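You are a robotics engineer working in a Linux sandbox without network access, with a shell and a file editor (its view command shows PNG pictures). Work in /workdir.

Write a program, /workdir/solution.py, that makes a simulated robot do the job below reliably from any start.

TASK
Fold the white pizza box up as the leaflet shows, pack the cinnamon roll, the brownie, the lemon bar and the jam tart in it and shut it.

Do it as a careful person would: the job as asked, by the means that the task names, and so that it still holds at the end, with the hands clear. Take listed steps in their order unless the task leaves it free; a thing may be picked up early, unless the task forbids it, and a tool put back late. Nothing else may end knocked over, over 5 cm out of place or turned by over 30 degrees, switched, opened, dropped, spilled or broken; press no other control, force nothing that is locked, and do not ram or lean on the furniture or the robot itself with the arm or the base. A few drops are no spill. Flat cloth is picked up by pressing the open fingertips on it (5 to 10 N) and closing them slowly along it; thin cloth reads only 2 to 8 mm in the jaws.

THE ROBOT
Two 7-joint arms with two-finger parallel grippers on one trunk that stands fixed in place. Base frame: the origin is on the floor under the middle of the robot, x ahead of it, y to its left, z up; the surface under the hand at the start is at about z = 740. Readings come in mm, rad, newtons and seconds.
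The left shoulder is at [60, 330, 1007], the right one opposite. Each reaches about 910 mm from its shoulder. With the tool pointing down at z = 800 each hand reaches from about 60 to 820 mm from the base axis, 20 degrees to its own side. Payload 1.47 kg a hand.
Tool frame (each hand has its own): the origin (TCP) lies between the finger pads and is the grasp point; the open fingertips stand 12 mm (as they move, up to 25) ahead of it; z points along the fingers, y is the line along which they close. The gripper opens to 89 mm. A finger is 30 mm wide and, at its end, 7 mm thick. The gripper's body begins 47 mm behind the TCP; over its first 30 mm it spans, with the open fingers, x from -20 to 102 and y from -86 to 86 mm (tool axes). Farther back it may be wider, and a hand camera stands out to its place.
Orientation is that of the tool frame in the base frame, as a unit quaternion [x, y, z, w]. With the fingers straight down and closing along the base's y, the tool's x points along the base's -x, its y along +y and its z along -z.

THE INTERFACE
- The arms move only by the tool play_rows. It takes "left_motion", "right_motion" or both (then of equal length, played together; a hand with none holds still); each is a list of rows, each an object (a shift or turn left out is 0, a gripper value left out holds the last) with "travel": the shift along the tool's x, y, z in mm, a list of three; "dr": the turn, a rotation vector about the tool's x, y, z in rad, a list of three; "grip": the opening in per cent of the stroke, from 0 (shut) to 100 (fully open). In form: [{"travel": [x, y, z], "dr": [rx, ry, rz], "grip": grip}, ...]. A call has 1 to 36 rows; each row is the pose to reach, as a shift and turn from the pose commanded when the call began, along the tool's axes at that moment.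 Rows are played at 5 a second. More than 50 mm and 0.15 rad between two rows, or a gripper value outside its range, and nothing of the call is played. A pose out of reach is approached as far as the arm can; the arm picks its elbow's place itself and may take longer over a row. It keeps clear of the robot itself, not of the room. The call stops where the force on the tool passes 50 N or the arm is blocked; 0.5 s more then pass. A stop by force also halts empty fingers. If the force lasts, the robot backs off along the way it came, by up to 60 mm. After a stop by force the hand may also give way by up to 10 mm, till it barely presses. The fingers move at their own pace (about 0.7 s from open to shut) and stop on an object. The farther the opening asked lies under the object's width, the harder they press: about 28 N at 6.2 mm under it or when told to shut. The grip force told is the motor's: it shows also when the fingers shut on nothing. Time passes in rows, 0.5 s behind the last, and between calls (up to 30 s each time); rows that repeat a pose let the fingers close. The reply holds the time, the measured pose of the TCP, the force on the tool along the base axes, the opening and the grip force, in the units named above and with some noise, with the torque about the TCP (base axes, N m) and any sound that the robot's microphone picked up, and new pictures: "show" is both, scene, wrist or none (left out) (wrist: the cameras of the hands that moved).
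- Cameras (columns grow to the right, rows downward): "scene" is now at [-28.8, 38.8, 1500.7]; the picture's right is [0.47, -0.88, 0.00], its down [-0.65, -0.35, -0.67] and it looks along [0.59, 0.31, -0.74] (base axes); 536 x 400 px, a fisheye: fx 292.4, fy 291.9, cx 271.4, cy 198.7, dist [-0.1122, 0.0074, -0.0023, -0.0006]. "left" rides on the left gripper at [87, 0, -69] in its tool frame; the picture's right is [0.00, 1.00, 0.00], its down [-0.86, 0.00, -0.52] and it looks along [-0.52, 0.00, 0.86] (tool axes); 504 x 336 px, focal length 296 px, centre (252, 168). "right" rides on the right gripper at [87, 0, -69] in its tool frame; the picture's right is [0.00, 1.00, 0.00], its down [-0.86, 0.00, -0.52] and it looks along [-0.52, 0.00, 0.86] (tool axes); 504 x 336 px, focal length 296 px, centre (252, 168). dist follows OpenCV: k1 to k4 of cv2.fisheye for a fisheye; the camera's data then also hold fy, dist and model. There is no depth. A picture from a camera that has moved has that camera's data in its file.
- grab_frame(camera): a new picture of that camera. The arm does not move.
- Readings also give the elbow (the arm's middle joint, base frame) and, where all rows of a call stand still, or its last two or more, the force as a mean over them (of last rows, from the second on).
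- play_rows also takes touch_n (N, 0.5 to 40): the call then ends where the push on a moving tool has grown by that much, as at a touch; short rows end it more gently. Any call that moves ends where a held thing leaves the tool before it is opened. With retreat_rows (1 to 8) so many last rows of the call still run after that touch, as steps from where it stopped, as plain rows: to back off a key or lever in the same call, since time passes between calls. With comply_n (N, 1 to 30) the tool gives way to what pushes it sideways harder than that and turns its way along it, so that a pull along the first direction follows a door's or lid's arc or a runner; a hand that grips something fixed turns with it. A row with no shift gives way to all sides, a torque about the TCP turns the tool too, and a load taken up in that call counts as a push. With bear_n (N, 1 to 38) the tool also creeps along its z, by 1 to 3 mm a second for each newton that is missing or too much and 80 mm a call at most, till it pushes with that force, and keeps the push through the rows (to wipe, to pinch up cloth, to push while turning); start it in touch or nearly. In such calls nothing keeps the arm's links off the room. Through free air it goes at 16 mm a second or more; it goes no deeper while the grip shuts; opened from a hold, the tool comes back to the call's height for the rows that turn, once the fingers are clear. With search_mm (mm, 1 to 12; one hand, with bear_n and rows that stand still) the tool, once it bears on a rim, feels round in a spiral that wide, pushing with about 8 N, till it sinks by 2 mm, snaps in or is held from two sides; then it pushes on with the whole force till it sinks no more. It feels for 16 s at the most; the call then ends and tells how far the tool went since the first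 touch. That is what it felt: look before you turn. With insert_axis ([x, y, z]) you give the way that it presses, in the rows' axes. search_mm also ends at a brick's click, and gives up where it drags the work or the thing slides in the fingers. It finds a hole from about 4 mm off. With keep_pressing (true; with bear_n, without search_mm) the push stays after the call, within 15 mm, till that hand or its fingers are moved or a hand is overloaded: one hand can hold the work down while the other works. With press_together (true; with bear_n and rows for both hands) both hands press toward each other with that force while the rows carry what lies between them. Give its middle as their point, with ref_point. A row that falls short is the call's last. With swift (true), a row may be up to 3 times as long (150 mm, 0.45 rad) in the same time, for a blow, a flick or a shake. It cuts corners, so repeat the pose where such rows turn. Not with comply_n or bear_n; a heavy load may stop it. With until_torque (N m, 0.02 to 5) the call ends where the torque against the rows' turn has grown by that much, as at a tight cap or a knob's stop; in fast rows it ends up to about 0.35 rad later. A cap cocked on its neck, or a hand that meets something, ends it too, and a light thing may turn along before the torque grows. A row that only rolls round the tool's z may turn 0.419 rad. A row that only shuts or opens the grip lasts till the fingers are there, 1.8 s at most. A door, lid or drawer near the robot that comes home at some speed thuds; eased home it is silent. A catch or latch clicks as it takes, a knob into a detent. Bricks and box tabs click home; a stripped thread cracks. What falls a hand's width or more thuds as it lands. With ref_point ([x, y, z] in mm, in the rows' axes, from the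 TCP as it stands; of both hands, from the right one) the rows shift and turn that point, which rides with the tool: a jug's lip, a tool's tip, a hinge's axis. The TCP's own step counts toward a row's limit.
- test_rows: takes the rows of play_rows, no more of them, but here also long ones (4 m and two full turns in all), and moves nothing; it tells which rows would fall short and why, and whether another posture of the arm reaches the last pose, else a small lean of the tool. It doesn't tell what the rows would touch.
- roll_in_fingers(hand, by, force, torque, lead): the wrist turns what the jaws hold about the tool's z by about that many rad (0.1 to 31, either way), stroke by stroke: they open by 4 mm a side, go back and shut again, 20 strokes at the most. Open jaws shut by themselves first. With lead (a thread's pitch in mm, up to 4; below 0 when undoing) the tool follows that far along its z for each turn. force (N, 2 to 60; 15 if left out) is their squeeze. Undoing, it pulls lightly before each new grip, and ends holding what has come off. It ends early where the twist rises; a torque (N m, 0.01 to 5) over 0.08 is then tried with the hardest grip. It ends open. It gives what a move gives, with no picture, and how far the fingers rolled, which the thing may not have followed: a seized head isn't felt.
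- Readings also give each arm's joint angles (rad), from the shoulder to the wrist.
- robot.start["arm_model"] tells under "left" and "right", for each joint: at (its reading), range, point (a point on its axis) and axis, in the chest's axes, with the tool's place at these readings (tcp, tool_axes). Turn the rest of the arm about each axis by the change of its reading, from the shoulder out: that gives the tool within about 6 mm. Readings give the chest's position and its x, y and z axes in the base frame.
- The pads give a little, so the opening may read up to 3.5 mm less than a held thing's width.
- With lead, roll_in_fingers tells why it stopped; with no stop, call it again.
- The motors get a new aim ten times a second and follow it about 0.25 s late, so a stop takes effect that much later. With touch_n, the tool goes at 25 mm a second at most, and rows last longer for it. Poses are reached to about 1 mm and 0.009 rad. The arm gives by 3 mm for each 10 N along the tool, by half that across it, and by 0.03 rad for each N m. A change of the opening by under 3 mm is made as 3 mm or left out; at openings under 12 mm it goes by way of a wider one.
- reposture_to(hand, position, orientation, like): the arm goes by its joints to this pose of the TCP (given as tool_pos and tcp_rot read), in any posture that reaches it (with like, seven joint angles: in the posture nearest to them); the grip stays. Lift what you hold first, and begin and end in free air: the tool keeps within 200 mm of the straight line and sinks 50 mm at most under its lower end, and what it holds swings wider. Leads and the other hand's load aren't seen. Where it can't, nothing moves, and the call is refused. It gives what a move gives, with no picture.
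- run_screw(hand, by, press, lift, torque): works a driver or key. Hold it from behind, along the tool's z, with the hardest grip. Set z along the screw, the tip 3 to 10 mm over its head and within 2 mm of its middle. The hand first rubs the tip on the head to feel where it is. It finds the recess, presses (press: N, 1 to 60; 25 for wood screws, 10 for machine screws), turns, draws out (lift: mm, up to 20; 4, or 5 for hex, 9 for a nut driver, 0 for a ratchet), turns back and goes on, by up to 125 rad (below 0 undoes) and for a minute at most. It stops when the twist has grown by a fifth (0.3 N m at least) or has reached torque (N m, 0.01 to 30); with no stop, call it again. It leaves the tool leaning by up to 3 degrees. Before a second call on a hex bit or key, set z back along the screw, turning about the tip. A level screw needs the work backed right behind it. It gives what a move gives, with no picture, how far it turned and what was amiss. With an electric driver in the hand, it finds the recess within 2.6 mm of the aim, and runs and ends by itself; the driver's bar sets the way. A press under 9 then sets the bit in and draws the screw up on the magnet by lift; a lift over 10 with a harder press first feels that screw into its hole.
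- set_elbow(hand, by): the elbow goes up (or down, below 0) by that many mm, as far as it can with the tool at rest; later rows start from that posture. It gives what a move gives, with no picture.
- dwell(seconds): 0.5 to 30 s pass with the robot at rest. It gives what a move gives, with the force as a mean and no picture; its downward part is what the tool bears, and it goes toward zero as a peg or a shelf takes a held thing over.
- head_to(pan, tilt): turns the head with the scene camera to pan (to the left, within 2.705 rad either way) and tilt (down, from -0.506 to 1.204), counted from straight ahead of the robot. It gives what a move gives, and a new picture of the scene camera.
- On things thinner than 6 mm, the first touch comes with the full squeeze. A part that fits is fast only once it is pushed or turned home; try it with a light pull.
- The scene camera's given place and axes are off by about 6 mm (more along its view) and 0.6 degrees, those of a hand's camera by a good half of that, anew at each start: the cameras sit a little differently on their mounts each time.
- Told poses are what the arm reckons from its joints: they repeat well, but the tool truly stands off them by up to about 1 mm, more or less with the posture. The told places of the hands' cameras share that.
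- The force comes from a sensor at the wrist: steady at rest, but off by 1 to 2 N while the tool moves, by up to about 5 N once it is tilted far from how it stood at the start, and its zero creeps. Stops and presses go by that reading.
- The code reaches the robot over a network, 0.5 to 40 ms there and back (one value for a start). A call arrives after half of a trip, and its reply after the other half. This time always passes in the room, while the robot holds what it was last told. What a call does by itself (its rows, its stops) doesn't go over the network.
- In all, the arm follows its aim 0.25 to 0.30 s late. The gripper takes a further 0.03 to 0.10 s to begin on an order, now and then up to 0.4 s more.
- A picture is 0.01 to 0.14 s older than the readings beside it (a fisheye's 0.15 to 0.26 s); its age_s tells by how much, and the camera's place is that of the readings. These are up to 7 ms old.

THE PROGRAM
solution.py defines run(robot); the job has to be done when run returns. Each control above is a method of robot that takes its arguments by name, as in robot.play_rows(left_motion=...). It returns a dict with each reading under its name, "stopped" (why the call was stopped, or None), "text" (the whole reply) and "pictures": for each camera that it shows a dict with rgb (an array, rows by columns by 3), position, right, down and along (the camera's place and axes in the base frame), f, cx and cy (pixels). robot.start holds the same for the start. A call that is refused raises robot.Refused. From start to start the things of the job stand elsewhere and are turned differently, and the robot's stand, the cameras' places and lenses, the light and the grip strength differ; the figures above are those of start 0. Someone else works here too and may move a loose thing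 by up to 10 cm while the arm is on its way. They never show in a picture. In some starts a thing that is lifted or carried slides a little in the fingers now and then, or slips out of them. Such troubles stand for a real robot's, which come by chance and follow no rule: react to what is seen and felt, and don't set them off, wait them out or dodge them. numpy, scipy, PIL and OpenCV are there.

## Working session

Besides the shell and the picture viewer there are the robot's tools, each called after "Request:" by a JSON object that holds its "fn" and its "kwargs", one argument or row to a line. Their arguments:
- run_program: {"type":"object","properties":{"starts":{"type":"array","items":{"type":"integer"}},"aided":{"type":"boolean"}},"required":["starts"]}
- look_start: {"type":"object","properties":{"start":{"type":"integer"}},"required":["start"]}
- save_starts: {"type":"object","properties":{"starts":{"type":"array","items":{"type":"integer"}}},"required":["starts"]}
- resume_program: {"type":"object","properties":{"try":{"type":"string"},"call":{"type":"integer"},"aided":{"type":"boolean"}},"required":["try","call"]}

Start 0 reads:
time: 0.0
left_tool_pos: [398.6, 235.9, 1082.3]
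left_tcp_rot: [-0.001, 1.0, 0.0, 0.0]
left_force: [0.0, 0.0, 0.0]
left_moment: [0.0, 0.0, 0.0]
left_grip_width: 88.9
left_finger_force: 0.1
left_joint angles: [1.051, -0.539, -0.579, 2.114, -0.286, 1.496, -2.578]
left_elbow: [29.0, 442.0, 1281.0]
right_tool_pos: [458.2, -64.7, 1007.8]
right_tcp_rot: [0.001, 1.0, 0.0, 0.0]
right_force: [0.0, 0.0, 0.0]
right_moment: [0.0, 0.0, 0.0]
right_grip_width: 88.9
right_finger_force: 0.1
right_joint angles: [0.496, 0.005, 0.093, 1.916, -0.002, 1.22, -2.552]
right_elbow: [104.9, -300.0, 1299.9]
chest position: [0.0, 0.1, 1007.1]
chest axes: [[1.0, 0.0004, 0.0], [-0.0004, 1.0, 0.0], [0.0, 0.0, 1.0]]
head pan, tilt: [0.489, 0.836]
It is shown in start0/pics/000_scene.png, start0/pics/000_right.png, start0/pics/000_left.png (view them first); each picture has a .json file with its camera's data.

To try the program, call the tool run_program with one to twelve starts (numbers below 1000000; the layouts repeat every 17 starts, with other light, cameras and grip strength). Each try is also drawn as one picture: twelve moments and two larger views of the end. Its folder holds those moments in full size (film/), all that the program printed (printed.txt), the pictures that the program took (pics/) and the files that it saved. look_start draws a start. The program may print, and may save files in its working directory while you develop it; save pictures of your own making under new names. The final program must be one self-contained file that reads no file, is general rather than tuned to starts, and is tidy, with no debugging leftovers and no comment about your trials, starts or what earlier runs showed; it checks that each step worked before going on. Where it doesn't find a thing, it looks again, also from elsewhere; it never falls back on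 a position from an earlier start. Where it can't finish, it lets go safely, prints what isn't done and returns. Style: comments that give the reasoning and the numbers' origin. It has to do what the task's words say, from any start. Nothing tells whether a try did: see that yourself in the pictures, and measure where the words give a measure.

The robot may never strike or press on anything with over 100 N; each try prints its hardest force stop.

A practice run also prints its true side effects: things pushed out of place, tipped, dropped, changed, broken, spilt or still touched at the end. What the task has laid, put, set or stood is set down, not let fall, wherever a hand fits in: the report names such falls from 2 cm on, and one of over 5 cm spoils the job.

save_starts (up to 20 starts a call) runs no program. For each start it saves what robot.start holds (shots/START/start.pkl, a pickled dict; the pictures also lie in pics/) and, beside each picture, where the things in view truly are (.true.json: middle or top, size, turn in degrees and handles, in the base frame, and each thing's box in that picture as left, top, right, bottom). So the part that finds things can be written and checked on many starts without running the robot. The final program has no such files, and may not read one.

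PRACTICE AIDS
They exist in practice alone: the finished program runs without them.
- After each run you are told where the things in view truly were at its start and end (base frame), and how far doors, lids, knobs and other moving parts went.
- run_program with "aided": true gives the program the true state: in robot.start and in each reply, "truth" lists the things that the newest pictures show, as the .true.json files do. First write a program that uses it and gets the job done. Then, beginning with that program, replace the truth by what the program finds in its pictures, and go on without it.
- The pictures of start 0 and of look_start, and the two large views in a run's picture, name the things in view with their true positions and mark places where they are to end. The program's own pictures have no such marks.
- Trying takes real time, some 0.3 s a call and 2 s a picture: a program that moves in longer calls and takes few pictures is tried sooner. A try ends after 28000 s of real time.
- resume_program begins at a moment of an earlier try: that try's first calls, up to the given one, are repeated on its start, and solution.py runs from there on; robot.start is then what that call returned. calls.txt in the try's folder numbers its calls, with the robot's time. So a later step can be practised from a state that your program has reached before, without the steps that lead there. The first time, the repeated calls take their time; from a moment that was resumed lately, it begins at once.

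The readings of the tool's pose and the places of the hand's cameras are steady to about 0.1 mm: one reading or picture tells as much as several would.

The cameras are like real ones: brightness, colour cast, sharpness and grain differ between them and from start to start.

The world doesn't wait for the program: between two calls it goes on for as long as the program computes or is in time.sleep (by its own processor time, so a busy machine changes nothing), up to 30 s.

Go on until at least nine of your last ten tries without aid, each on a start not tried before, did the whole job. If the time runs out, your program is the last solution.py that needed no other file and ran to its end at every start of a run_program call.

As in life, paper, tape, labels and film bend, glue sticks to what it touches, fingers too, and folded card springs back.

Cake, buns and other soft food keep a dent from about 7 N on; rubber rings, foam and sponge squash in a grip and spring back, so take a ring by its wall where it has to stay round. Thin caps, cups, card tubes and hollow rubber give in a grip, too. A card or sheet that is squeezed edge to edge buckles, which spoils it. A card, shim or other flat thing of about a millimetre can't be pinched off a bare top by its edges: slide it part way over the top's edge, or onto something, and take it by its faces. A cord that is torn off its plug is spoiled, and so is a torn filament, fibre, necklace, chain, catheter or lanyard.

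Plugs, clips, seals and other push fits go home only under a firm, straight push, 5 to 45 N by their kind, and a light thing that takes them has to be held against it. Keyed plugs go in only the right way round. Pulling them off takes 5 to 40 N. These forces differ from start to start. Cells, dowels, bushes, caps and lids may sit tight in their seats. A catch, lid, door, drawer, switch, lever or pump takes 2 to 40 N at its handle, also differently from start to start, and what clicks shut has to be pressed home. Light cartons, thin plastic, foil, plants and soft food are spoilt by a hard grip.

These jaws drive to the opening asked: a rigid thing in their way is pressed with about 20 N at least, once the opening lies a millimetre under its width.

```bash
cd /workdir; ls -laR . | head -50; cat start0/pics/*.json; nproc; free -g; python3 -c "import numpy, scipy, cv2, PIL; print(numpy.__version__, scipy.__version__, cv2.__version__, PIL.__version__)"; python3 --version
```

```text
.:
total 16
drwxr-xr-x  4 agent agent 4096 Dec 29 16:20 .
drwxr-xr-x 22 root  root  4096 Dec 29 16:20 ..
drwxr-xr-x  2 agent agent 4096 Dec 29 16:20 pics
drwxr-xr-x  3 agent agent 4096 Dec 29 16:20 start0

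./pics:
total 8
drwxr-xr-x 2 agent agent 4096 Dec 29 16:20 .
drwxr-xr-x 4 agent agent 4096 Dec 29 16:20 ..

./start0:
total 12
drwxr-xr-x 3 agent agent 4096 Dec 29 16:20 .
drwxr-xr-x 4 agent agent 4096 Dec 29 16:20 ..
drwxr-xr-x 2 agent agent 4096 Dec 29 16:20 pics

./start0/pics:
total 888
drwxr-xr-x 2 agent agent   4096 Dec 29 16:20 .
drwxr-xr-x 3 agent agent   4096 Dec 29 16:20 ..
-rw-r--r-- 1 agent agent    193 Jan  1  1970 000_left.json
-rw-r--r-- 1 agent agent 271775 Jan  1  1970 000_left.png
-rw-r--r-- 1 agent agent    191 Jan  1  1970 000_right.json
-rw-r--r-- 1 agent agent 258399 Jan  1  1970 000_right.png
-rw-r--r-- 1 agent agent    272 Jan  1  1970 000_scene.json
-rw-r--r-- 1 agent agent 349807 Jan  1  1970 000_scene.png
{"position": [312.8, 235.3, 1152.8], "right": [-0.0028, 1.0, 0.0005], "down": [0.8563, 0.0022, 0.5164], "along": [0.5164, 0.0019, -0.8563], "f": 296.1, "cx": 252.0, "cy": 168.0, "age_s": 0.029}{"position": [372.2, -63.5, 1077.1], "right": [0.0008, 1.0, -0.0], "down": [0.8565, -0.0007, 0.5162], "along": [0.5162, -0.0004, -0.8565], "f": 296.1, "cx": 252.0, "cy": 168.0, "age_s": 0.04}{"position": [-28.8, 38.8, 1500.7], "right": [0.4692, -0.8831, 0.0], "down": [-0.6548, -0.3479, -0.671], "along": [0.5925, 0.3149, -0.7415], "f": 292.4, "cx": 271.4, "cy": 198.7, "fy": 291.9, "dist": [-0.1122, 0.0074, -0.0023, -0.0006], "model": "fisheye", "age_s": 0.172}2
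               total        used        free      shared  buff/cache   available
Mem:               3           0           3           0           0           3
Swap:              0           0           0
2.3.5 1.16.1 4.12.0 12.3.0
Python 3.13.15
```

View /workdir/start0/pics/000_scene.png

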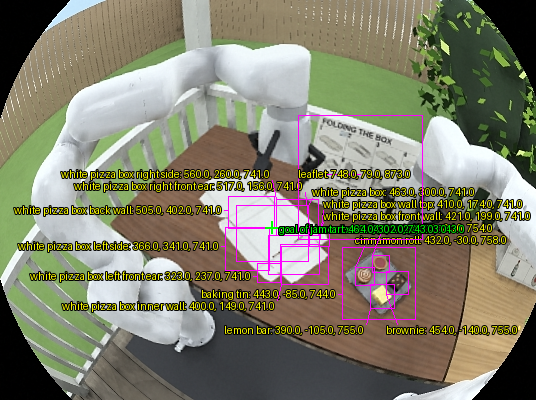

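View /workdir/start0/pics/000_right.png

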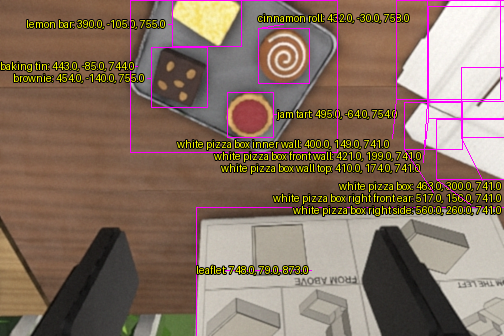

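View /workdir/start0/pics/000_left.png

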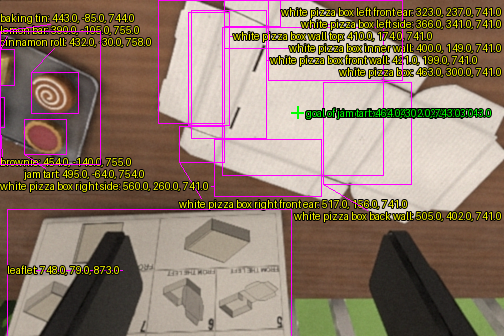

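Request:
{"fn": "save_starts", "kwargs": {
  "starts": [0,1,2,3,4,5,6,7,8,9,10,11,12,13,14,15,16]
}}

```text
shots/0: start.pkl, pics/000_scene.true.json, pics/000_right.true.json, pics/000_left.true.json
shots/1: start.pkl, pics/000_scene.true.json, pics/000_right.true.json, pics/000_left.true.json
shots/2: start.pkl, pics/000_scene.true.json, pics/000_right.true.json, pics/000_left.true.json
shots/3: start.pkl, pics/000_scene.true.json, pics/000_right.true.json, pics/000_left.true.json
shots/4: start.pkl, pics/000_scene.true.json, pics/000_right.true.json, pics/000_left.true.json
shots/5: start.pkl, pics/000_scene.true.json, pics/000_right.true.json, pics/000_left.true.json
shots/6: start.pkl, pics/000_scene.true.json, pics/000_right.true.json, pics/000_left.true.json
shots/7: start.pkl, pics/000_scene.true.json, pics/000_right.true.json, pics/000_left.true.json
shots/8: start.pkl, pics/000_scene.true.json, pics/000_right.true.json, pics/000_left.true.json
shots/9: start.pkl, pics/000_scene.true.json, pics/000_right.true.json, pics/000_left.true.json
shots/10: start.pkl, pics/000_scene.true.json, pics/000_right.true.json, pics/000_left.true.json
shots/11: start.pkl, pics/000_scene.true.json, pics/000_right.true.json, pics/000_left.true.json
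shots/12: start.pkl, pics/000_scene.true.json, pics/000_right.true.json, pics/000_left.true.json
shots/13: start.pkl, pics/000_scene.true.json, pics/000_right.true.json, pics/000_left.true.json
shots/14: start.pkl, pics/000_scene.true.json, pics/000_right.true.json, pics/000_left.true.json
shots/15: start.pkl, pics/000_scene.true.json, pics/000_right.true.json, pics/000_left.true.json
shots/16: start.pkl, pics/000_scene.true.json, pics/000_right.true.json, pics/000_left.true.json
```

Request:
{"fn": "look_start", "kwargs": {
  "start": 1
}}

```text
time: 0.0
left_tool_pos: [555.1, 350.2, 980.5]
left_tcp_rot: [0.0, 1.0, 0.0, 0.0]
left_force: [0.0, 0.0, 0.0]
left_moment: [0.0, 0.0, 0.0]
left_grip_width: 88.9
left_finger_force: 0.0
left_joint angles: [1.827, -0.813, -1.457, 1.852, -0.815, 1.459, -2.602]
left_elbow: [163.8, 519.0, 1212.9]
right_tool_pos: [444.4, -128.3, 988.9]
right_tcp_rot: [-0.001, 1.0, 0.0, 0.0]
right_force: [0.0, 0.0, 0.0]
right_moment: [0.0, 0.0, 0.0]
right_grip_width: 88.9
right_finger_force: 0.0
right_joint angles: [0.728, -0.134, -0.232, 2.121, -0.033, 1.152, -2.632]
right_elbow: [76.0, -331.8, 1304.0]
chest position: [-0.1, 0.1, 1007.0]
chest axes: [[1.0, 0.0, 0.0], [0.0, 1.0, 0.0], [0.0, 0.0, 1.0]]
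head pan, tilt: [-0.246, 1.201]
pictures: runs/002_start1/pics/000_scene.png, runs/002_start1/pics/000_right.png, runs/002_start1/pics/000_left.png
```

```bash
cd /workdir; ls -R shots/0; cat shots/0/pics/000_scene.true.json; echo; python3 -c "
import pickle
s=pickle.load(open('shots/0/start.pkl','rb'))
for k,v in s.items():
    if k=='pictures':
        for c,p in v.items(): print(c,{a:(b if a!='rgb' else b.shape) for a,b in p.items()})
    else: print(k,repr(v))
"
```

```text
shots/0:
pics
start.pkl

shots/0/pics:
000_left.json
000_left.png
000_left.true.json
000_right.json
000_right.png
000_right.true.json
000_scene.json
000_scene.png
000_scene.true.json
{"time_s": 0.0, "things": [{"name": "white pizza box", "centre": [463.0, 300.0, 741.0], "size": [163.0, 173.0, 3.0], "yaw": -23.0, "tilt": 0, "foot_top_z": [740.0, 743.0], "box": [236, 205, 308, 261]}, {"name": "cinnamon roll", "centre": [432.0, -30.0, 758.0], "size": [51.0, 51.0, 28.0], "yaw": -29.0, "tilt": 0, "foot_top_z": [744.0, 771.0], "box": [355, 267, 374, 285]}, {"name": "white pizza box inside", "top": [464.0, 302.0, 743.0], "size": [136.0, 136.0], "yaw": -23.0}, {"name": "brownie", "centre": [454.0, -140.0, 755.0], "size": [46.0, 46.0, 23.0], "yaw": -24.0, "tilt": 0, "foot_top_z": [744.0, 767.0], "box": [386, 271, 408, 294]}, {"name": "lemon bar", "centre": [390.0, -105.0, 755.0], "size": [42.0, 52.0, 22.0], "yaw": -33.0, "tilt": 0, "foot_top_z": [744.0, 766.0], "box": [370, 284, 394, 308]}, {"name": "jam tart", "centre": [495.0, -64.0, 754.0], "size": [52.0, 52.0, 20.0], "yaw": -29.0, "tilt": 0, "foot_top_z": [744.0, 764.0], "box": [372, 255, 389, 272]}, {"name": "baking tin", "centre": [443.0, -85.0, 744.0], "size": [155.0, 180.0, 8.0], "yaw": -29.0, "tilt": 0, "foot_top_z": [740.0, 748.0], "box": [342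, 247, 415, 319]}, {"name": "white pizza box front wall", "centre": [421.0, 199.0, 741.0], "moves": "turns", "axis": [-0.92, 0.38, 0.0], "pivot": [430.0, 220.0, 741.0], "now": -0.0, "shut_open": [90.0, 0.0], "box": [268, 235, 319, 274]}, {"name": "white pizza box inner wall", "centre": [400.0, 149.0, 741.0], "handles": [[394.0, 135.0, 741.0]], "moves": "turns", "axis": [-0.92, 0.38, 0.0], "pivot": [409.0, 171.0, 741.0], "now": 0.0, "shut_open": [90.0, 0.0], "box": [281, 246, 328, 284]}, {"name": "white pizza box wall top", "centre": [410.0, 174.0, 741.0], "moves": "turns", "axis": [-0.92, 0.38, 0.0], "pivot": [412.0, 177.0, 741.0], "now": -0.0, "shut_open": [90.0, 0.0], "box": [280, 244, 319, 274]}, {"name": "white pizza box left front ear", "centre": [323.0, 237.0, 741.0], "handles": [[323.0, 212.0, 741.0]], "moves": "turns", "axis": [-0.92, 0.38, 0.0], "pivot": [333.0, 264.0, 741.0], "now": -0.0, "shut_open": [90.0, 0.0], "box": [257, 263, 280, 282]}, {"name": "white pizza box right front ear", "centre": [517.0, 156.0, 741.0], "handles": [[504.0, 137.0, 741.0]], "moves": "turns", "axis": [-0.92, 0.38, 0.0], "pivot": [529.0, 183.0, 741.0], "now": -0.0, "shut_open": [90.0, 0.0], "box": [309, 227, 329, 246]}, {"name": "white pizza box left side", "centre": [366.0, 341.0, 741.0], "moves": "turns", "axis": [0.38, 0.92, 0.0], "pivot": [388.0, 332.0, 741.0], "now": 0.0, "shut_open": [90.0, 0.0], "box": [225, 227, 269, 270]}, {"name": "leaflet", "centre": [748.0, 79.0, 873.0], "size": [420.0, 193.0, 265.0], "yaw": -87.0, "tilt": 0, "foot_top_z": [740.0, 1005.0], "box": [298, 115, 422, 239]}, {"name": "white pizza box right side", "centre": [560.0, 260.0, 741.0], "moves": "turns", "axis": [-0.38, -0.92, 0.0], "pivot": [538.0, 269.0, 741.0], "now": 0.0, "shut_open": [90.0, 0.0],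 "box": [276, 199, 318, 235]}, {"name": "white pizza box back wall", "centre": [505.0, 402.0, 741.0], "moves": "turns", "axis": [0.92, -0.38, 0.0], "pivot": [496.0, 380.0, 741.0], "now": -0.0, "shut_open": [90.0, 0.0], "box": [228, 196, 274, 228]}]}
stopped None
text 'time: 0.0\nleft_tool_pos: [398.6, 235.9, 1082.3]\nleft_tcp_rot: [-0.001, 1.0, 0.0, 0.0]\nleft_force: [0.0, 0.0, 0.0]\nleft_moment: [0.0, 0.0, 0.0]\nleft_grip_width: 88.9\nleft_finger_force: 0.1\nleft_joint angles: [1.051, -0.539, -0.579, 2.114, -0.286, 1.496, -2.578]\nleft_elbow: [29.0, 442.0, 1281.0]\nright_tool_pos: [458.2, -64.7, 1007.8]\nright_tcp_rot: [0.001, 1.0, 0.0, 0.0]\nright_force: [0.0, 0.0, 0.0]\nright_moment: [0.0, 0.0, 0.0]\nright_grip_width: 88.9\nright_finger_force: 0.1\nright_joint angles: [0.496, 0.005, 0.093, 1.916, -0.002, 1.22, -2.552]\nright_elbow: [104.9, -300.0, 1299.9]\nchest position: [0.0, 0.1, 1007.1]\nchest axes: [[1.0, 0.0004, 0.0], [-0.0004, 1.0, 0.0], [0.0, 0.0, 1.0]]\nhead pan, tilt: [0.489, 0.836]'
time 0.0
left_tool_pos [398.6, 235.9, 1082.3]
left_tcp_rot [-0.001, 1.0, 0.0, 0.0]
left_force [0.0, 0.0, 0.0]
left_moment [0.0, 0.0, 0.0]
left_grip_width 88.9
left_finger_force 0.1
left_joint angles [1.051, -0.539, -0.579, 2.114, -0.286, 1.496, -2.578]
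left_elbow [29.0, 442.0, 1281.0]
right_tool_pos [458.2, -64.7, 1007.8]
right_tcp_rot [0.001, 1.0, 0.0, 0.0]
right_force [0.0, 0.0, 0.0]
right_moment [0.0, 0.0, 0.0]
right_grip_width 88.9
right_finger_force 0.1
right_joint angles [0.496, 0.005, 0.093, 1.916, -0.002, 1.22, -2.552]
right_elbow [104.9, -300.0, 1299.9]
chest position [0.0, 0.1, 1007.1]
chest axes [[1.0, 0.0004, 0.0], [-0.0004, 1.0, 0.0], [0.0, 0.0, 1.0]]
head pan, tilt [0.489, 0.836]
scene {'position': array([ -28.8,   38.8, 1500.7]), 'right': array([ 0.4692, -0.8831,  0.    ]), 'down': array([-0.6548, -0.3479, -0.671 ]), 'along': array([ 0.5925,  0.3149, -0.7415]), 'f': 292.4, 'cx': 271.4, 'cy': 198.7, 'fy': 291.9, 'dist': array([-0.1122,  0.0074, -0.0023, -0.0006]), 'model': 'fisheye', 'age_s': 0.172, 'rgb': (400, 536, 3)}
right {'position': array([ 372.2,  -63.5, 1077.1]), 'right': array([ 8.e-04,  1.e+00, -0.e+00]), 'down': array([ 8.565e-01, -7.000e-04,  5.162e-01]), 'along': array([ 5.162e-01, -4.000e-04, -8.565e-01]), 'f': 296.1, 'cx': 252.0, 'cy': 168.0, 'age_s': 0.04, 'rgb': (336, 504, 3)}
left {'position': array([ 312.8,  235.3, 1152.8]), 'right': array([-2.8e-03,  1.0e+00,  5.0e-04]), 'down': array([0.8563, 0.0022, 0.5164]), 'along': array([ 0.5164,  0.0019, -0.8563]), 'f': 296.1, 'cx': 252.0, 'cy': 168.0, 'age_s': 0.029, 'rgb': (336, 504, 3)}
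arm_model {'left': {'at': [1.05121, -0.54, -0.57997, 2.11412, -0.28641, 1.49575, -2.57872], 'range': [[-3.05433, 3.05433], [-2.02458, 2.05949], [-3.05433, 3.05433], [-0.05236, 3.15905], [-3.05433, 3.05433], [-1.65806, 3.10669], [-3.05433, 3.05433]], 'point': [[60.0, 330.0, 0.0], [60.0, 330.0, 0.0], [-14.8, 460.7, 251.3], [28.9, 442.3, 273.9], [334.4, 276.0, 322.2], [334.4, 276.0, 322.2], [398.7, 235.6, 225.2]], 'axis': [[0.0, 0.0, -1.0], [0.868, 0.4965, 0.0], [0.2553, -0.4462, -0.8577], [0.4927, 0.8233, -0.2817], [-0.8441, 0.5309, 0.0754], [0.5324, 0.8465, 0.0001], [0.0003, -0.0003, 1.0]], 'slides': [False, False, False, False, False, False, False], 'tcp': [398.6, 235.6, 75.4], 'tool_axes': [[-1.0, -0.0014, 0.0003], [-0.0014, 1.0, 0.0003], [-0.0003, 0.0003, -1.0]]}, 'right': {'at': [0.49498, 0.00611, 0.09303, 1.9155, -0.00087, 1.22068, -2.55115], 'range': [[-3.05433, 3.05433], [-2.02458, 2.05949], [-3.05433, 3.05433], [-0.05236, 3.15905], [-3.05433, 3.05433], [-1.65806, 3.10669], [-3.05433, 3.05433]], 'point': [[60.0, -330.0, 0.0], [60.0, -330.0, 0.0], [61.6, -329.2, 293.0], [105.2, -300.0, 292.7], [395.0, -106.8, 247.8], [395.0, -106.8, 247.8], [458.2, -64.7, 150.7]], 'axis': [[0.0, 0.0, 1.0], [-0.475, 0.88, 0.0], [0.0053, 0.0029, 1.0], [-0.5547, 0.832, 0.0006], [0.7812, 0.5211, -0.3437], [-0.555, 0.8319, -0.0003], [-0.0004, -0.0006, -1.0]], 'slides': [False, False, False, False, False, False, False], 'tcp': [458.1, -64.8, 0.9], 'tool_axes': [[-1.0, 0.002, 0.0004], [0.002, 1.0, -0.0006], [-0.0004, -0.0006, -1.0]]}}
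```

View /workdir/runs/002_start1/pics/000_scene.png

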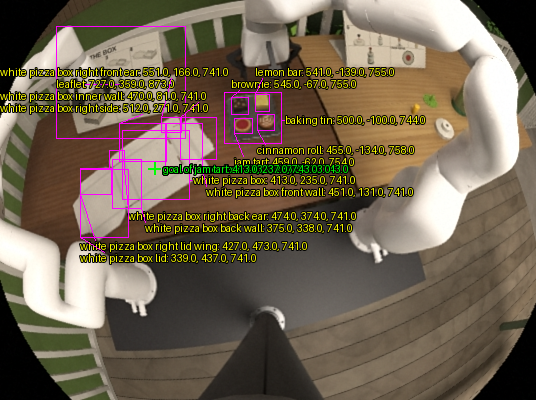

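```bash
cd /workdir; mkdir -p dev; cat > dev/tab.py <<'E'
import json,glob,pickle,numpy as np
from PIL import Image
for s in range(17):
    T={}
    for c in ['scene','left','right']:
        for t in json.load(open(f'shots/{s}/pics/000_{c}.true.json'))['things']:
            T[t['name']]=t
    print('---',s)
    for n,t in T.items():
        if 'moves' in t: continue
        print('   ',n,t.get('centre',t.get('top')),t['size'],t['yaw'])
ims=[pickle.load(open(f'shots/{s}/start.pkl','rb'))['pictures']['scene']['rgb'] for s in range(17)]
for k,(a,b) in enumerate([(0,9),(9,17)]):
    W=Image.new('RGB',(536*3,400*3))
    for i,im in enumerate(ims[a:b]): W.paste(Image.fromarray(im),(536*(i%3),400*(i//3)))
    W.save(f'dev/m{k}.png')
E
python3 dev/tab.py
```

```text
--- 0
    white pizza box [463.0, 300.0, 741.0] [163.0, 173.0, 3.0] -23.0
    cinnamon roll [432.0, -30.0, 758.0] [51.0, 51.0, 28.0] -29.0
    white pizza box inside [464.0, 302.0, 743.0] [136.0, 136.0] -23.0
    brownie [454.0, -140.0, 755.0] [46.0, 46.0, 23.0] -24.0
    lemon bar [390.0, -105.0, 755.0] [42.0, 52.0, 22.0] -33.0
    jam tart [495.0, -64.0, 754.0] [52.0, 52.0, 20.0] -29.0
    baking tin [443.0, -85.0, 744.0] [155.0, 180.0, 8.0] -29.0
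    leaflet [748.0, 79.0, 873.0] [420.0, 193.0, 265.0] -87.0
--- 1
    white pizza box [413.0, 235.0, 741.0] [163.0, 173.0, 3.0] 20.0
    cinnamon roll [455.0, -134.0, 758.0] [51.0, 51.0, 28.0] 86.0
    white pizza box inside [413.0, 237.0, 743.0] [136.0, 136.0] 20.0
    brownie [545.0, -67.0, 755.0] [46.0, 46.0, 23.0] 91.0
    lemon bar [541.0, -139.0, 755.0] [42.0, 52.0, 22.0] 82.0
    jam tart [459.0, -62.0, 754.0] [52.0, 52.0, 20.0] 86.0
    leaflet [727.0, 359.0, 873.0] [420.0, 193.0, 265.0] -98.0
    baking tin [500.0, -100.0, 744.0] [155.0, 180.0, 8.0] 86.0
--- 2
    white pizza box [435.0, 121.0, 741.0] [163.0, 173.0, 3.0] 8.0
    cinnamon roll [687.0, -223.0, 758.0] [51.0, 51.0, 28.0] -152.0
    white pizza box inside [434.0, 122.0, 743.0] [136.0, 136.0] 8.0
    brownie [582.0, -182.0, 755.0] [46.0, 46.0, 23.0] -147.0
    lemon bar [646.0, -148.0, 755.0] [42.0, 52.0, 22.0] -156.0
    jam tart [623.0, -257.0, 754.0] [52.0, 52.0, 20.0] -152.0
--- 3
    white pizza box [418.0, 75.0, 741.0] [163.0, 173.0, 3.0] 12.0
    cinnamon roll [461.0, -244.0, 758.0] [51.0, 51.0, 28.0] -3.0
    white pizza box inside [418.0, 77.0, 743.0] [136.0, 136.0] 12.0
    brownie [528.0, -334.0, 755.0] [46.0, 46.0, 23.0] 2.0
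    lemon bar [456.0, -330.0, 755.0] [42.0, 52.0, 22.0] -7.0
    jam tart [533.0, -248.0, 754.0] [52.0, 52.0, 20.0] -3.0
--- 4
    white pizza box [411.0, 188.0, 741.0] [163.0, 173.0, 3.0] 171.0
    cinnamon roll [561.0, -176.0, 758.0] [51.0, 51.0, 28.0] 3.0
    white pizza box inside [411.0, 186.0, 743.0] [136.0, 136.0] 171.0
    brownie [637.0, -258.0, 755.0] [46.0, 46.0, 23.0] 8.0
    lemon bar [566.0, -262.0, 755.0] [42.0, 52.0, 22.0] -1.0
    jam tart [633.0, -172.0, 754.0] [52.0, 52.0, 20.0] 3.0
    baking tin [599.0, -217.0, 744.0] [155.0, 180.0, 8.0] 3.0
--- 5
    white pizza box [357.0, 258.0, 741.0] [163.0, 173.0, 3.0] 14.0
    cinnamon roll [459.0, -75.0, 758.0] [51.0, 51.0, 28.0] -85.0
    white pizza box inside [356.0, 259.0, 743.0] [136.0, 136.0] 14.0
    brownie [379.0, -154.0, 755.0] [46.0, 46.0, 23.0] -80.0
    lemon bar [373.0, -82.0, 755.0] [42.0, 52.0, 22.0] -89.0
    jam tart [465.0, -147.0, 754.0] [52.0, 52.0, 20.0] -85.0
    baking tin [419.0, -115.0, 744.0] [155.0, 180.0, 8.0] -85.0
--- 6
    white pizza box [481.0, 61.0, 741.0] [163.0, 173.0, 3.0] 5.0
    cinnamon roll [597.0, -190.0, 758.0] [51.0, 51.0, 28.0] -67.0
    white pizza box inside [481.0, 62.0, 743.0] [136.0, 136.0] 5.0
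    brownie [545.0, -290.0, 755.0] [46.0, 46.0, 23.0] -62.0
    lemon bar [517.0, -224.0, 755.0] [42.0, 52.0, 22.0] -71.0
    jam tart [624.0, -257.0, 754.0] [52.0, 52.0, 20.0] -67.0
--- 7
    white pizza box [512.0, 219.0, 741.0] [163.0, 173.0, 3.0] 51.0
    cinnamon roll [588.0, -63.0, 758.0] [51.0, 51.0, 28.0] -18.0
    white pizza box inside [511.0, 220.0, 743.0] [136.0, 136.0] 51.0
    brownie [630.0, -167.0, 755.0] [46.0, 46.0, 23.0] -13.0
    lemon bar [562.0, -145.0, 755.0] [42.0, 52.0, 22.0] -22.0
    jam tart [657.0, -85.0, 754.0] [52.0, 52.0, 20.0] -18.0
    baking tin [609.0, -115.0, 744.0] [155.0, 180.0, 8.0] -18.0
--- 8
    white pizza box [425.0, 164.0, 741.0] [163.0, 173.0, 3.0] -29.0
    cinnamon roll [427.0, -193.0, 758.0] [51.0, 51.0, 28.0] 128.0
    white pizza box inside [426.0, 165.0, 743.0] [136.0, 136.0] -29.0
    brownie [451.0, -83.0, 755.0] [46.0, 46.0, 23.0] 133.0
    lemon bar [495.0, -140.0, 755.0] [42.0, 52.0, 22.0] 124.0
    jam tart [383.0, -136.0, 754.0] [52.0, 52.0, 20.0] 128.0
    baking tin [439.0, -138.0, 744.0] [155.0, 180.0, 8.0] 128.0
--- 9
    white pizza box [447.0, 170.0, 741.0] [163.0, 173.0, 3.0] -3.0
    cinnamon roll [409.0, -151.0, 758.0] [51.0, 51.0, 28.0] 76.0
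    white pizza box inside [447.0, 171.0, 743.0] [136.0, 136.0] -3.0
    brownie [509.0, -102.0, 755.0] [46.0, 46.0, 23.0] 81.0
    lemon bar [492.0, -172.0, 755.0] [42.0, 52.0, 22.0] 72.0
    jam tart [426.0, -81.0, 754.0] [52.0, 52.0, 20.0] 76.0
    baking tin [459.0, -127.0, 744.0] [155.0, 180.0, 8.0] 76.0
--- 10
    white pizza box [371.0, 221.0, 741.0] [163.0, 173.0, 3.0] -39.0
    cinnamon roll [408.0, -97.0, 758.0] [51.0, 51.0, 28.0] -46.0
    white pizza box inside [373.0, 223.0, 743.0] [136.0, 136.0] -39.0
    brownie [395.0, -209.0, 755.0] [46.0, 46.0, 23.0] -41.0
    lemon bar [346.0, -157.0, 755.0] [42.0, 52.0, 22.0] -50.0
    jam tart [457.0, -149.0, 754.0] [52.0, 52.0, 20.0] -46.0
    baking tin [402.0, -153.0, 744.0] [155.0, 180.0, 8.0] -46.0
--- 11
    white pizza box [388.0, 175.0, 741.0] [163.0, 173.0, 3.0] 10.0
    cinnamon roll [526.0, -276.0, 758.0] [51.0, 51.0, 28.0] 159.0
    white pizza box inside [388.0, 176.0, 743.0] [136.0, 136.0] 10.0
    brownie [491.0, -170.0, 755.0] [46.0, 46.0, 23.0] 164.0
    lemon bar [558.0, -196.0, 755.0] [42.0, 52.0, 22.0] 155.0
    jam tart [459.0, -250.0, 754.0] [52.0, 52.0, 20.0] 159.0
    baking tin [508.0, -223.0, 744.0] [155.0, 180.0, 8.0] 159.0
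--- 12
    white pizza box [439.0, 46.0, 741.0] [163.0, 173.0, 3.0] 11.0
    cinnamon roll [394.0, -344.0, 758.0] [51.0, 51.0, 28.0] 85.0
    white pizza box inside [439.0, 48.0, 743.0] [136.0, 136.0] 11.0
    brownie [486.0, -281.0, 755.0] [46.0, 46.0, 23.0] 90.0
    lemon bar [479.0, -352.0, 755.0] [42.0, 52.0, 22.0] 81.0
    jam tart [400.0, -272.0, 754.0] [52.0, 52.0, 20.0] 85.0
--- 13
    white pizza box [347.0, 82.0, 741.0] [163.0, 173.0, 3.0] 15.0
    cinnamon roll [441.0, -254.0, 758.0] [51.0, 51.0, 28.0] -40.0
    white pizza box inside [347.0, 84.0, 743.0] [136.0, 136.0] 15.0
    brownie [441.0, -366.0, 755.0] [46.0, 46.0, 23.0] -35.0
    lemon bar [386.0, -320.0, 755.0] [42.0, 52.0, 22.0] -44.0
    jam tart [496.0, -300.0, 754.0] [52.0, 52.0, 20.0] -40.0
    baking tin [441.0, -310.0, 744.0] [155.0, 180.0, 8.0] -40.0
--- 14
    white pizza box [422.0, 226.0, 741.0] [163.0, 173.0, 3.0] -7.0
    cinnamon roll [369.0, -111.0, 758.0] [51.0, 51.0, 28.0] 18.0
    white pizza box inside [422.0, 228.0, 743.0] [136.0, 136.0] -7.0
    brownie [464.0, -171.0, 755.0] [46.0, 46.0, 23.0] 23.0
    lemon bar [395.0, -193.0, 755.0] [42.0, 52.0, 22.0] 14.0
    jam tart [437.0, -89.0, 754.0] [52.0, 52.0, 20.0] 18.0
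    baking tin [416.0, -141.0, 744.0] [155.0, 180.0, 8.0] 18.0
--- 15
    white pizza box [462.0, 350.0, 741.0] [163.0, 173.0, 3.0] -41.0
    cinnamon roll [586.0, -79.0, 758.0] [51.0, 51.0, 28.0] 125.0
    white pizza box inside [463.0, 351.0, 743.0] [136.0, 136.0] -41.0
    brownie [616.0, 30.0, 755.0] [46.0, 46.0, 23.0] 130.0
    lemon bar [657.0, -29.0, 755.0] [42.0, 52.0, 22.0] 121.0
    jam tart [545.0, -20.0, 754.0] [52.0, 52.0, 20.0] 125.0
    baking tin [601.0, -25.0, 744.0] [155.0, 180.0, 8.0] 125.0
--- 16
    white pizza box [518.0, 208.0, 741.0] [163.0, 173.0, 3.0] 49.0
    cinnamon roll [570.0, -223.0, 758.0] [51.0, 51.0, 28.0] 88.0
    white pizza box inside [517.0, 209.0, 743.0] [136.0, 136.0] 49.0
    brownie [658.0, -154.0, 755.0] [46.0, 46.0, 23.0] 93.0
    lemon bar [656.0, -226.0, 755.0] [42.0, 52.0, 22.0] 84.0
    jam tart [572.0, -151.0, 754.0] [52.0, 52.0, 20.0] 88.0
    baking tin [614.0, -189.0, 744.0] [155.0, 180.0, 8.0] 88.0
```

View /workdir/dev/m0.png

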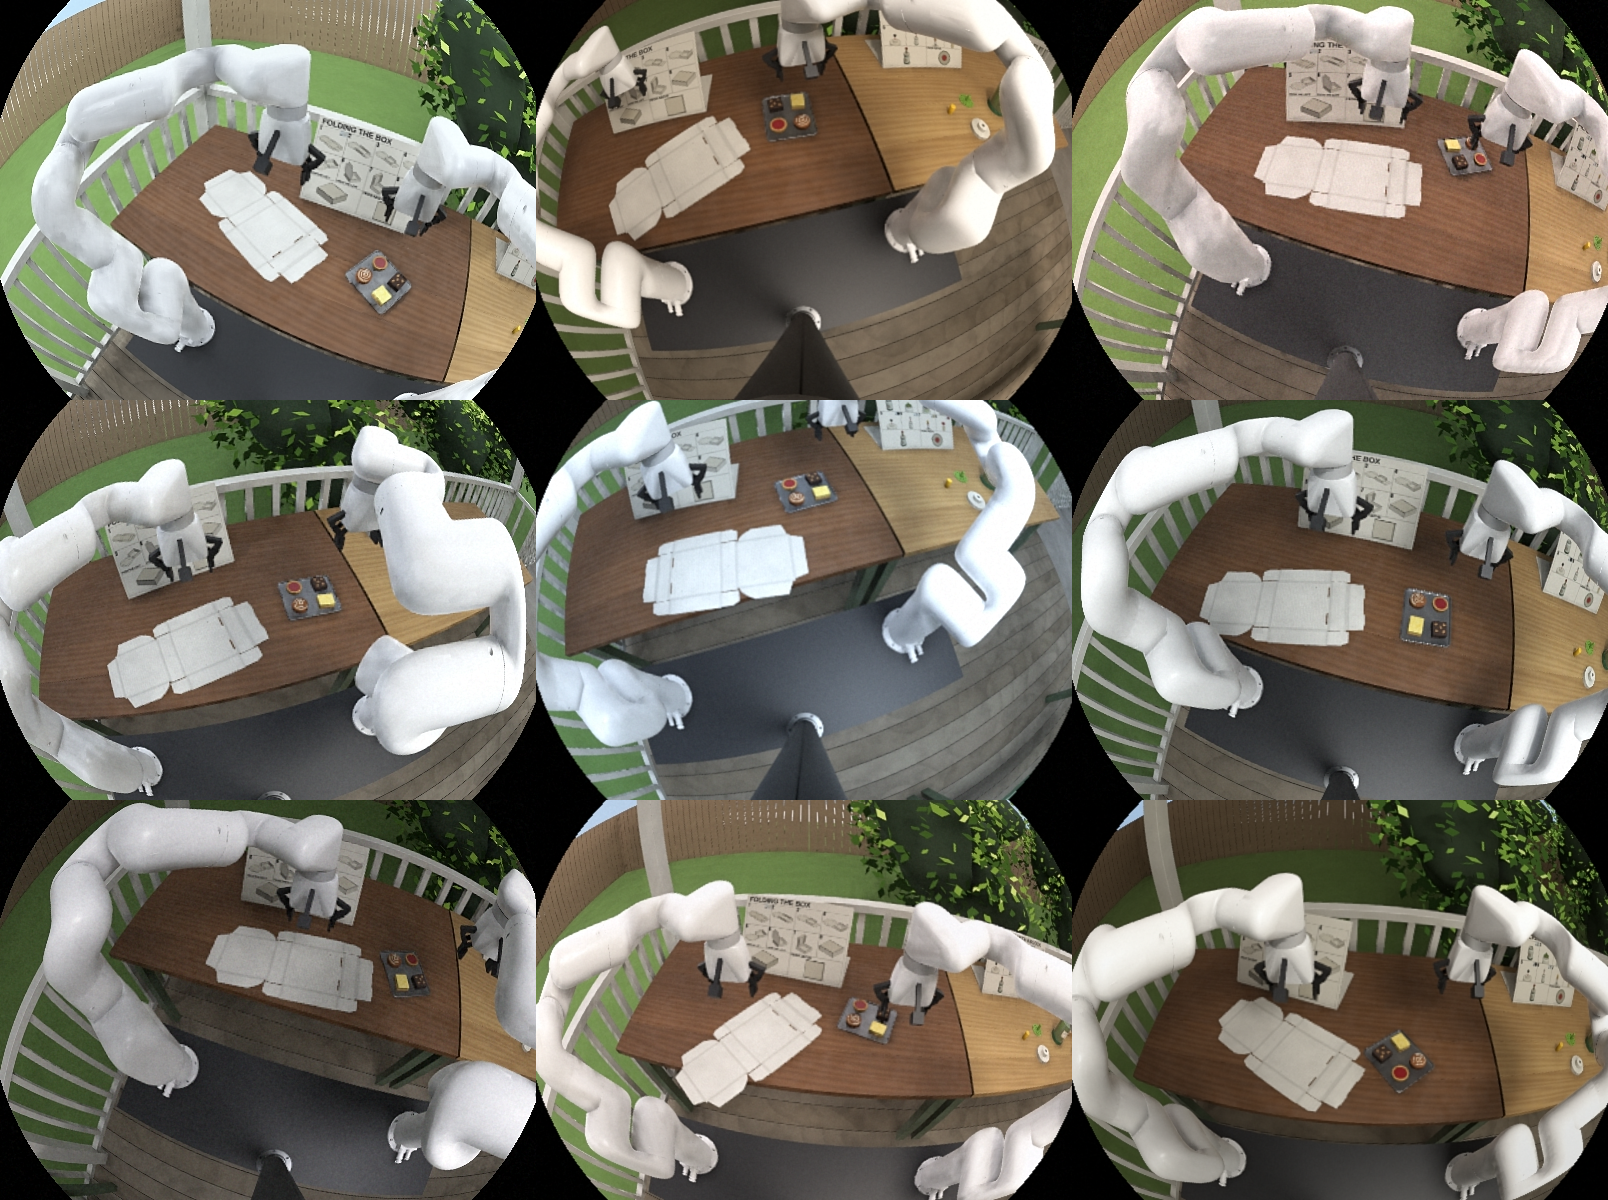

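View /workdir/dev/m1.png

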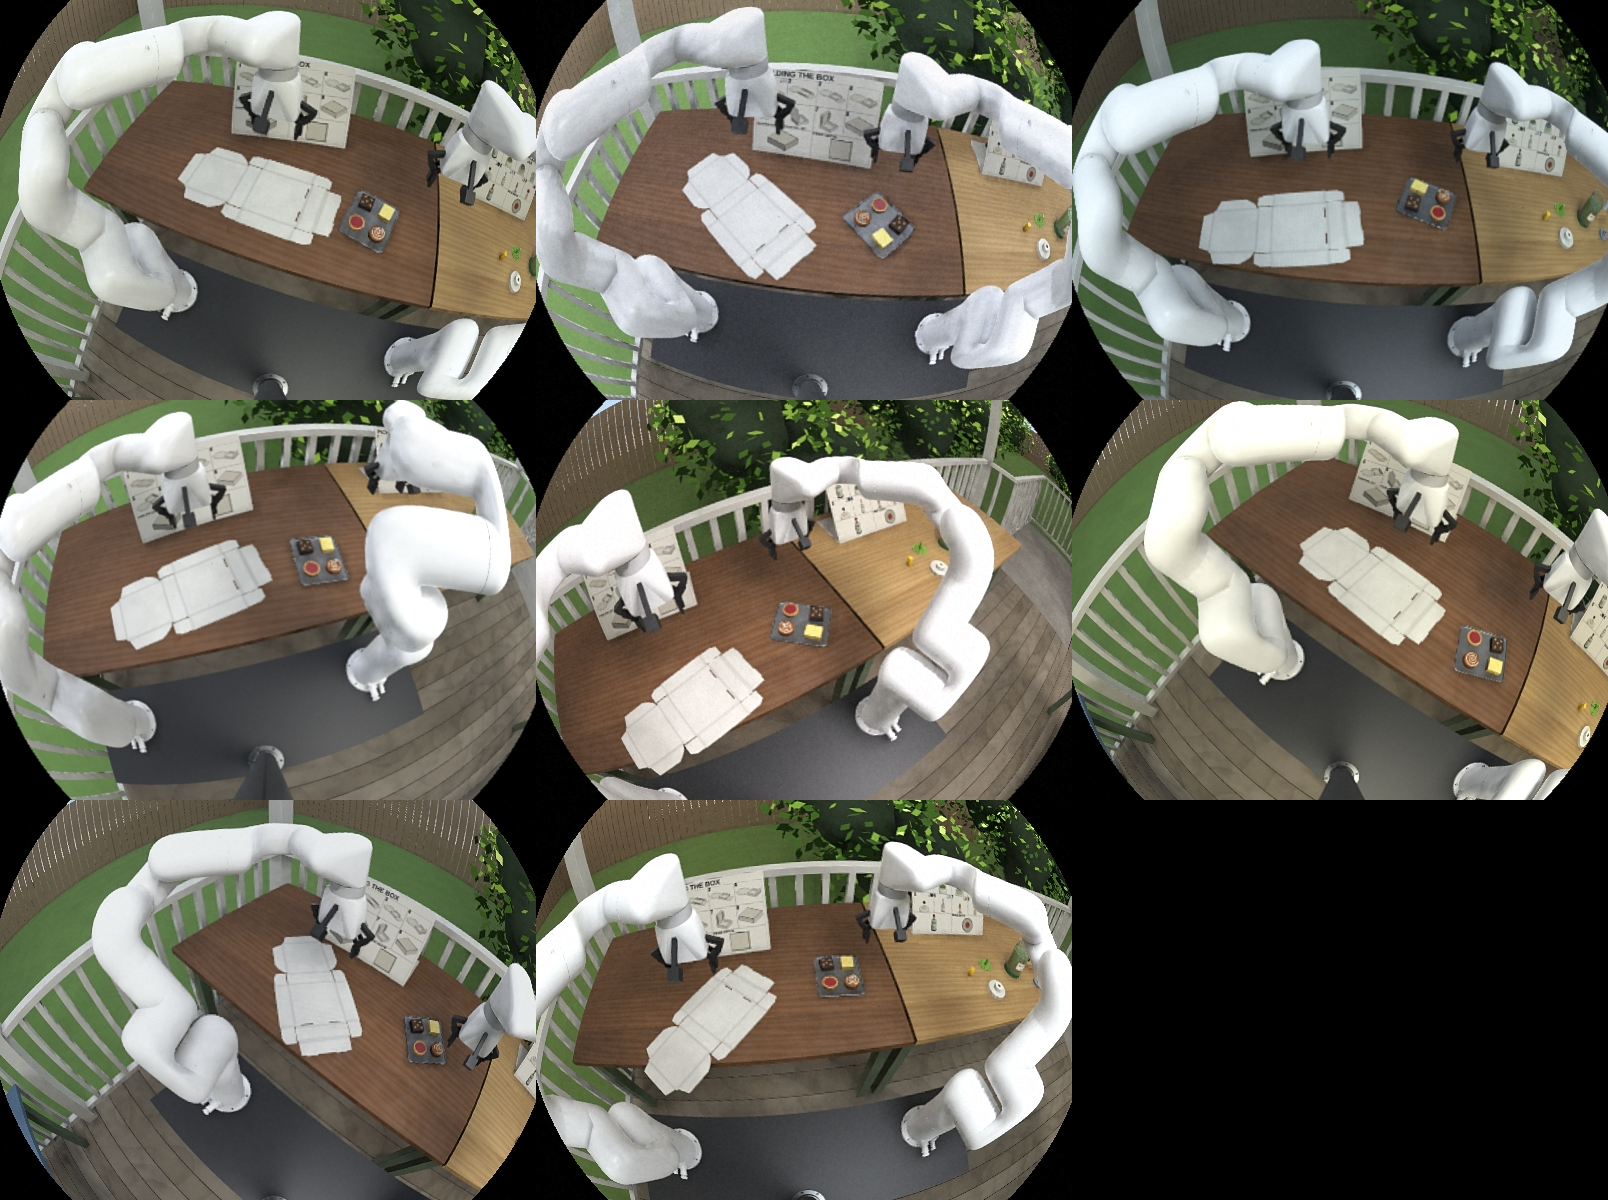

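```bash
cd /workdir; cat > dev/hinge.py <<'E'
import json,glob,pickle,numpy as np,collections
D=collections.defaultdict(lambda:collections.defaultdict(list))
for s in range(17):
    T={}
    for c in ['scene','left','right']:
        for t in json.load(open(f'shots/{s}/pics/000_{c}.true.json'))['things']:
            T[t['name']]=t
    b=T['white pizza box']; c=np.array(b['centre']); 
    a=np.radians(b['yaw'])
    # refine yaw
    R=np.array([[np.cos(a),-np.sin(a),0],[np.sin(a),np.cos(a),0],[0,0,1]])
    c[2]=740
    for n,t in T.items():
        if 'moves' in t:
            D[n]['centre'].append(R.T@(np.array(t['centre'])-c))
            D[n]['pivot'].append(R.T@(np.array(t['pivot'])-c))
            D[n]['axis'].append(R.T@(np.array(t['axis'])))
            D[n]['so'].append(t['shut_open'])
            D[n]['now'].append([t['now']])
            if 'handles' in t: D[n]['handle'].append(R.T@(np.array(t['handles'][0])-c))
        elif 'inside' in n:
            D[n]['top'].append(R.T@(np.array(t['top'])-c))
np.set_printoptions(precision=1,suppress=True)
for n,d in D.items():
    print(n, {k:(np.mean(v,0).round(1).tolist()) for k,v in d.items()}, len(list(d.values())[0]))
E
python3 dev/hinge.py; cat shots/0/pics/000_left.true.json | head -c 300
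```

```text
white pizza box inside {'top': [0.1, 1.6, 3.0]} 17
white pizza box front wall {'centre': [0.1, -110.3, 1.0], 'pivot': [0.1, -86.6, 1.0], 'axis': [-1.0, -0.0, 0.0], 'so': [90.0, 0.0], 'now': [0.0]} 17
white pizza box inner wall {'centre': [0.1, -163.7, 1.0], 'pivot': [0.2, -140.5, 1.0], 'axis': [-1.0, -0.0, 0.0], 'so': [90.0, 0.0], 'now': [0.0], 'handle': [0.2, -178.9, 1.0]} 13
white pizza box wall top {'centre': [0.1, -137.0, 1.0], 'pivot': [0.1, -133.6, 1.0], 'axis': [-1.0, -0.0, 0.0], 'so': [90.0, 0.0], 'now': [0.0]} 13
white pizza box left front ear {'centre': [-105.0, -112.5, 1.0], 'pivot': [-105.8, -83.3, 1.0], 'axis': [-1.0, -0.0, 0.0], 'so': [90.0, 0.0], 'now': [0.0], 'handle': [-95.4, -135.4, 1.0]} 14
white pizza box right front ear {'centre': [105.2, -112.5, 1.0], 'pivot': [105.8, -83.2, 1.0], 'axis': [-1.0, -0.0, 0.0], 'so': [90.0, 0.0], 'now': [0.0], 'handle': [100.9, -135.1, 1.0]} 13
white pizza box left side {'centre': [-105.1, -0.0, 1.0], 'pivot': [-81.4, -0.2, 1.0], 'axis': [-0.0, 1.0, 0.0], 'so': [90.0, 0.0], 'now': [0.0]} 16
white pizza box right side {'centre': [105.3, -0.0, 1.0], 'pivot': [81.4, -0.0, 1.0], 'axis': [0.0, -1.0, 0.0], 'so': [90.0, 0.0], 'now': [0.0]} 17
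white pizza box back wall {'centre': [-0.1, 110.3, 1.0], 'pivot': [-0.1, 86.7, 1.0], 'axis': [1.0, 0.0, 0.0], 'so': [90.0, 0.0], 'now': [0.0]} 17
white pizza box right back ear {'centre': [104.9, 109.6, 1.0], 'pivot': [105.7, 83.2, 1.0], 'axis': [1.0, 0.0, 0.0], 'so': [90.0, 0.0], 'now': [0.0], 'handle': [100.7, 129.6, 1.0]} 16
white pizza box right lid wing {'centre': [94.0, 218.6, 1.0], 'pivot': [75.8, 215.6, 1.0], 'axis': [0.0, -1.0, 0.0], 'so': [90.0, 0.0], 'now': [0.0], 'handle': [106.7, 229.2, 1.0]} 2
white pizza box lid {'centre': [-0.2, 215.2, 1.0], 'pivot': [-0.2, 133.3, 1.0], 'axis': [1.0, 0.0, 0.0], 'so': [90.0, 0.0], 'now': [0.0]} 5
white pizza box left back ear {'centre': [-105.0, 109.5, 1.0], 'pivot': [-105.8, 83.2, 1.0], 'axis': [1.0, 0.0, 0.0], 'so': [90.0, 0.0], 'now': [0.0], 'handle': [-95.3, 129.5, 1.0]} 9
white pizza box left lid wing {'centre': [-95.5, 218.4, 1.0], 'pivot': [-76.9, 215.1, 1.0], 'axis': [0.0, 1.0, 0.0], 'so': [90.0, 0.0], 'now': [0.0], 'handle': [-108.2, 228.6, 1.0]} 3
{"time_s": 0.0, "things": [{"name": "white pizza box", "centre": [463.0, 300.0, 741.0], "size": [163.0, 173.0, 3.0], "yaw": -23.0, "tilt": 0, "foot_top_z": [740.0, 743.0], "box": [222, 27, 383, 175]}, {"name": "cinnamon roll", "centre": [432.0, -30.0, 758.0], "size": [51.0, 51.0, 28.0], "yaw": -29.0
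```

```bash
cd /workdir; cat > dev/lib0.py <<'E'
import numpy as np, os
from scipy.spatial.transform import Rotation as Rot, Slerp
from PIL import Image
np.set_printoptions(precision=1, suppress=True, linewidth=160)
DOWN = np.array([[-1.,0,0],[0,1,0],[0,0,-1]])
def rot(ax, deg): 
    v={'x':[1,0,0],'y':[0,1,0],'z':[0,0,1]}[ax] if isinstance(ax,str) else np.array(ax)/np.linalg.norm(ax)
    return Rot.from_rotvec(np.array(v,float)*np.radians(deg)).as_matrix()
class Bot:
    def __init__(s, robot):
        s.r=robot; s.last=robot.start; s.cmd={}
        for h in ('left','right'): s.sync(h)
    def meas(s,h):
        return np.array(s.last[h+'_tool_pos'],float), Rot.from_quat(s.last[h+'_tcp_rot']).as_matrix()
    def sync(s,h): s.cmd[h]=s.meas(h)
    def go(s,h,p,R=None,grip=None,step=40,show=None,**kw):
        p0,R0=s.cmd[h]; p=np.array(p,float); R=R0 if R is None else R
        rv=Rot.from_matrix(R0.T@R).as_rotvec()
        n=int(max(1,np.ceil(np.linalg.norm(p-p0)/step),np.ceil(np.linalg.norm(rv)/0.14)))
        rows=[]
        for i in range(1,n+1):
            row={'travel':(R0.T@(p-p0)*i/n).tolist(),'dr':(rv*i/n).tolist()}
            if grip is not None: row['grip']=grip
            rows.append(row)
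        if show: kw['show']=show
        s.last=s.r.play_rows(**{h+'_motion':rows},**kw)
        if s.last['stopped']: print('STOP',s.last['stopped']); s.sync(h)
        else: s.cmd[h]=(p,R)
        return s.last
E
cat dev/lib0.py > solution.py; cat >> solution.py <<'E'
def run(robot):
    b=Bot(robot)
    print(os.getcwd(), os.listdir('.'), os.path.exists('/workdir/dev/lib0.py'))
    def look(h,cam,R):
        p=np.array(cam)-R@np.array([87,0,-69.])
        r=b.go(h,p,R,grip=100,show='wrist'); print(r['text'])
    b.go('right',[400,-300,1000])
    R=rot('y',-28)@DOWN
    look('left',[480,79,1040],R)
    for y in (200,79,-40):
        look('left',[590,y,1040],R)
        look('left',[545,y,930],R)
    R=rot('y',31)@DOWN
    for q in ([463,300,1100],[430,220,960],[500,380,960],[550,500,960]):
        look('left',q,rot('z',-23)@R)
    b.go('left',[400,300,1050],DOWN)
    look('right',[443,-85,950],R)
E
```

```text
(no output)
```

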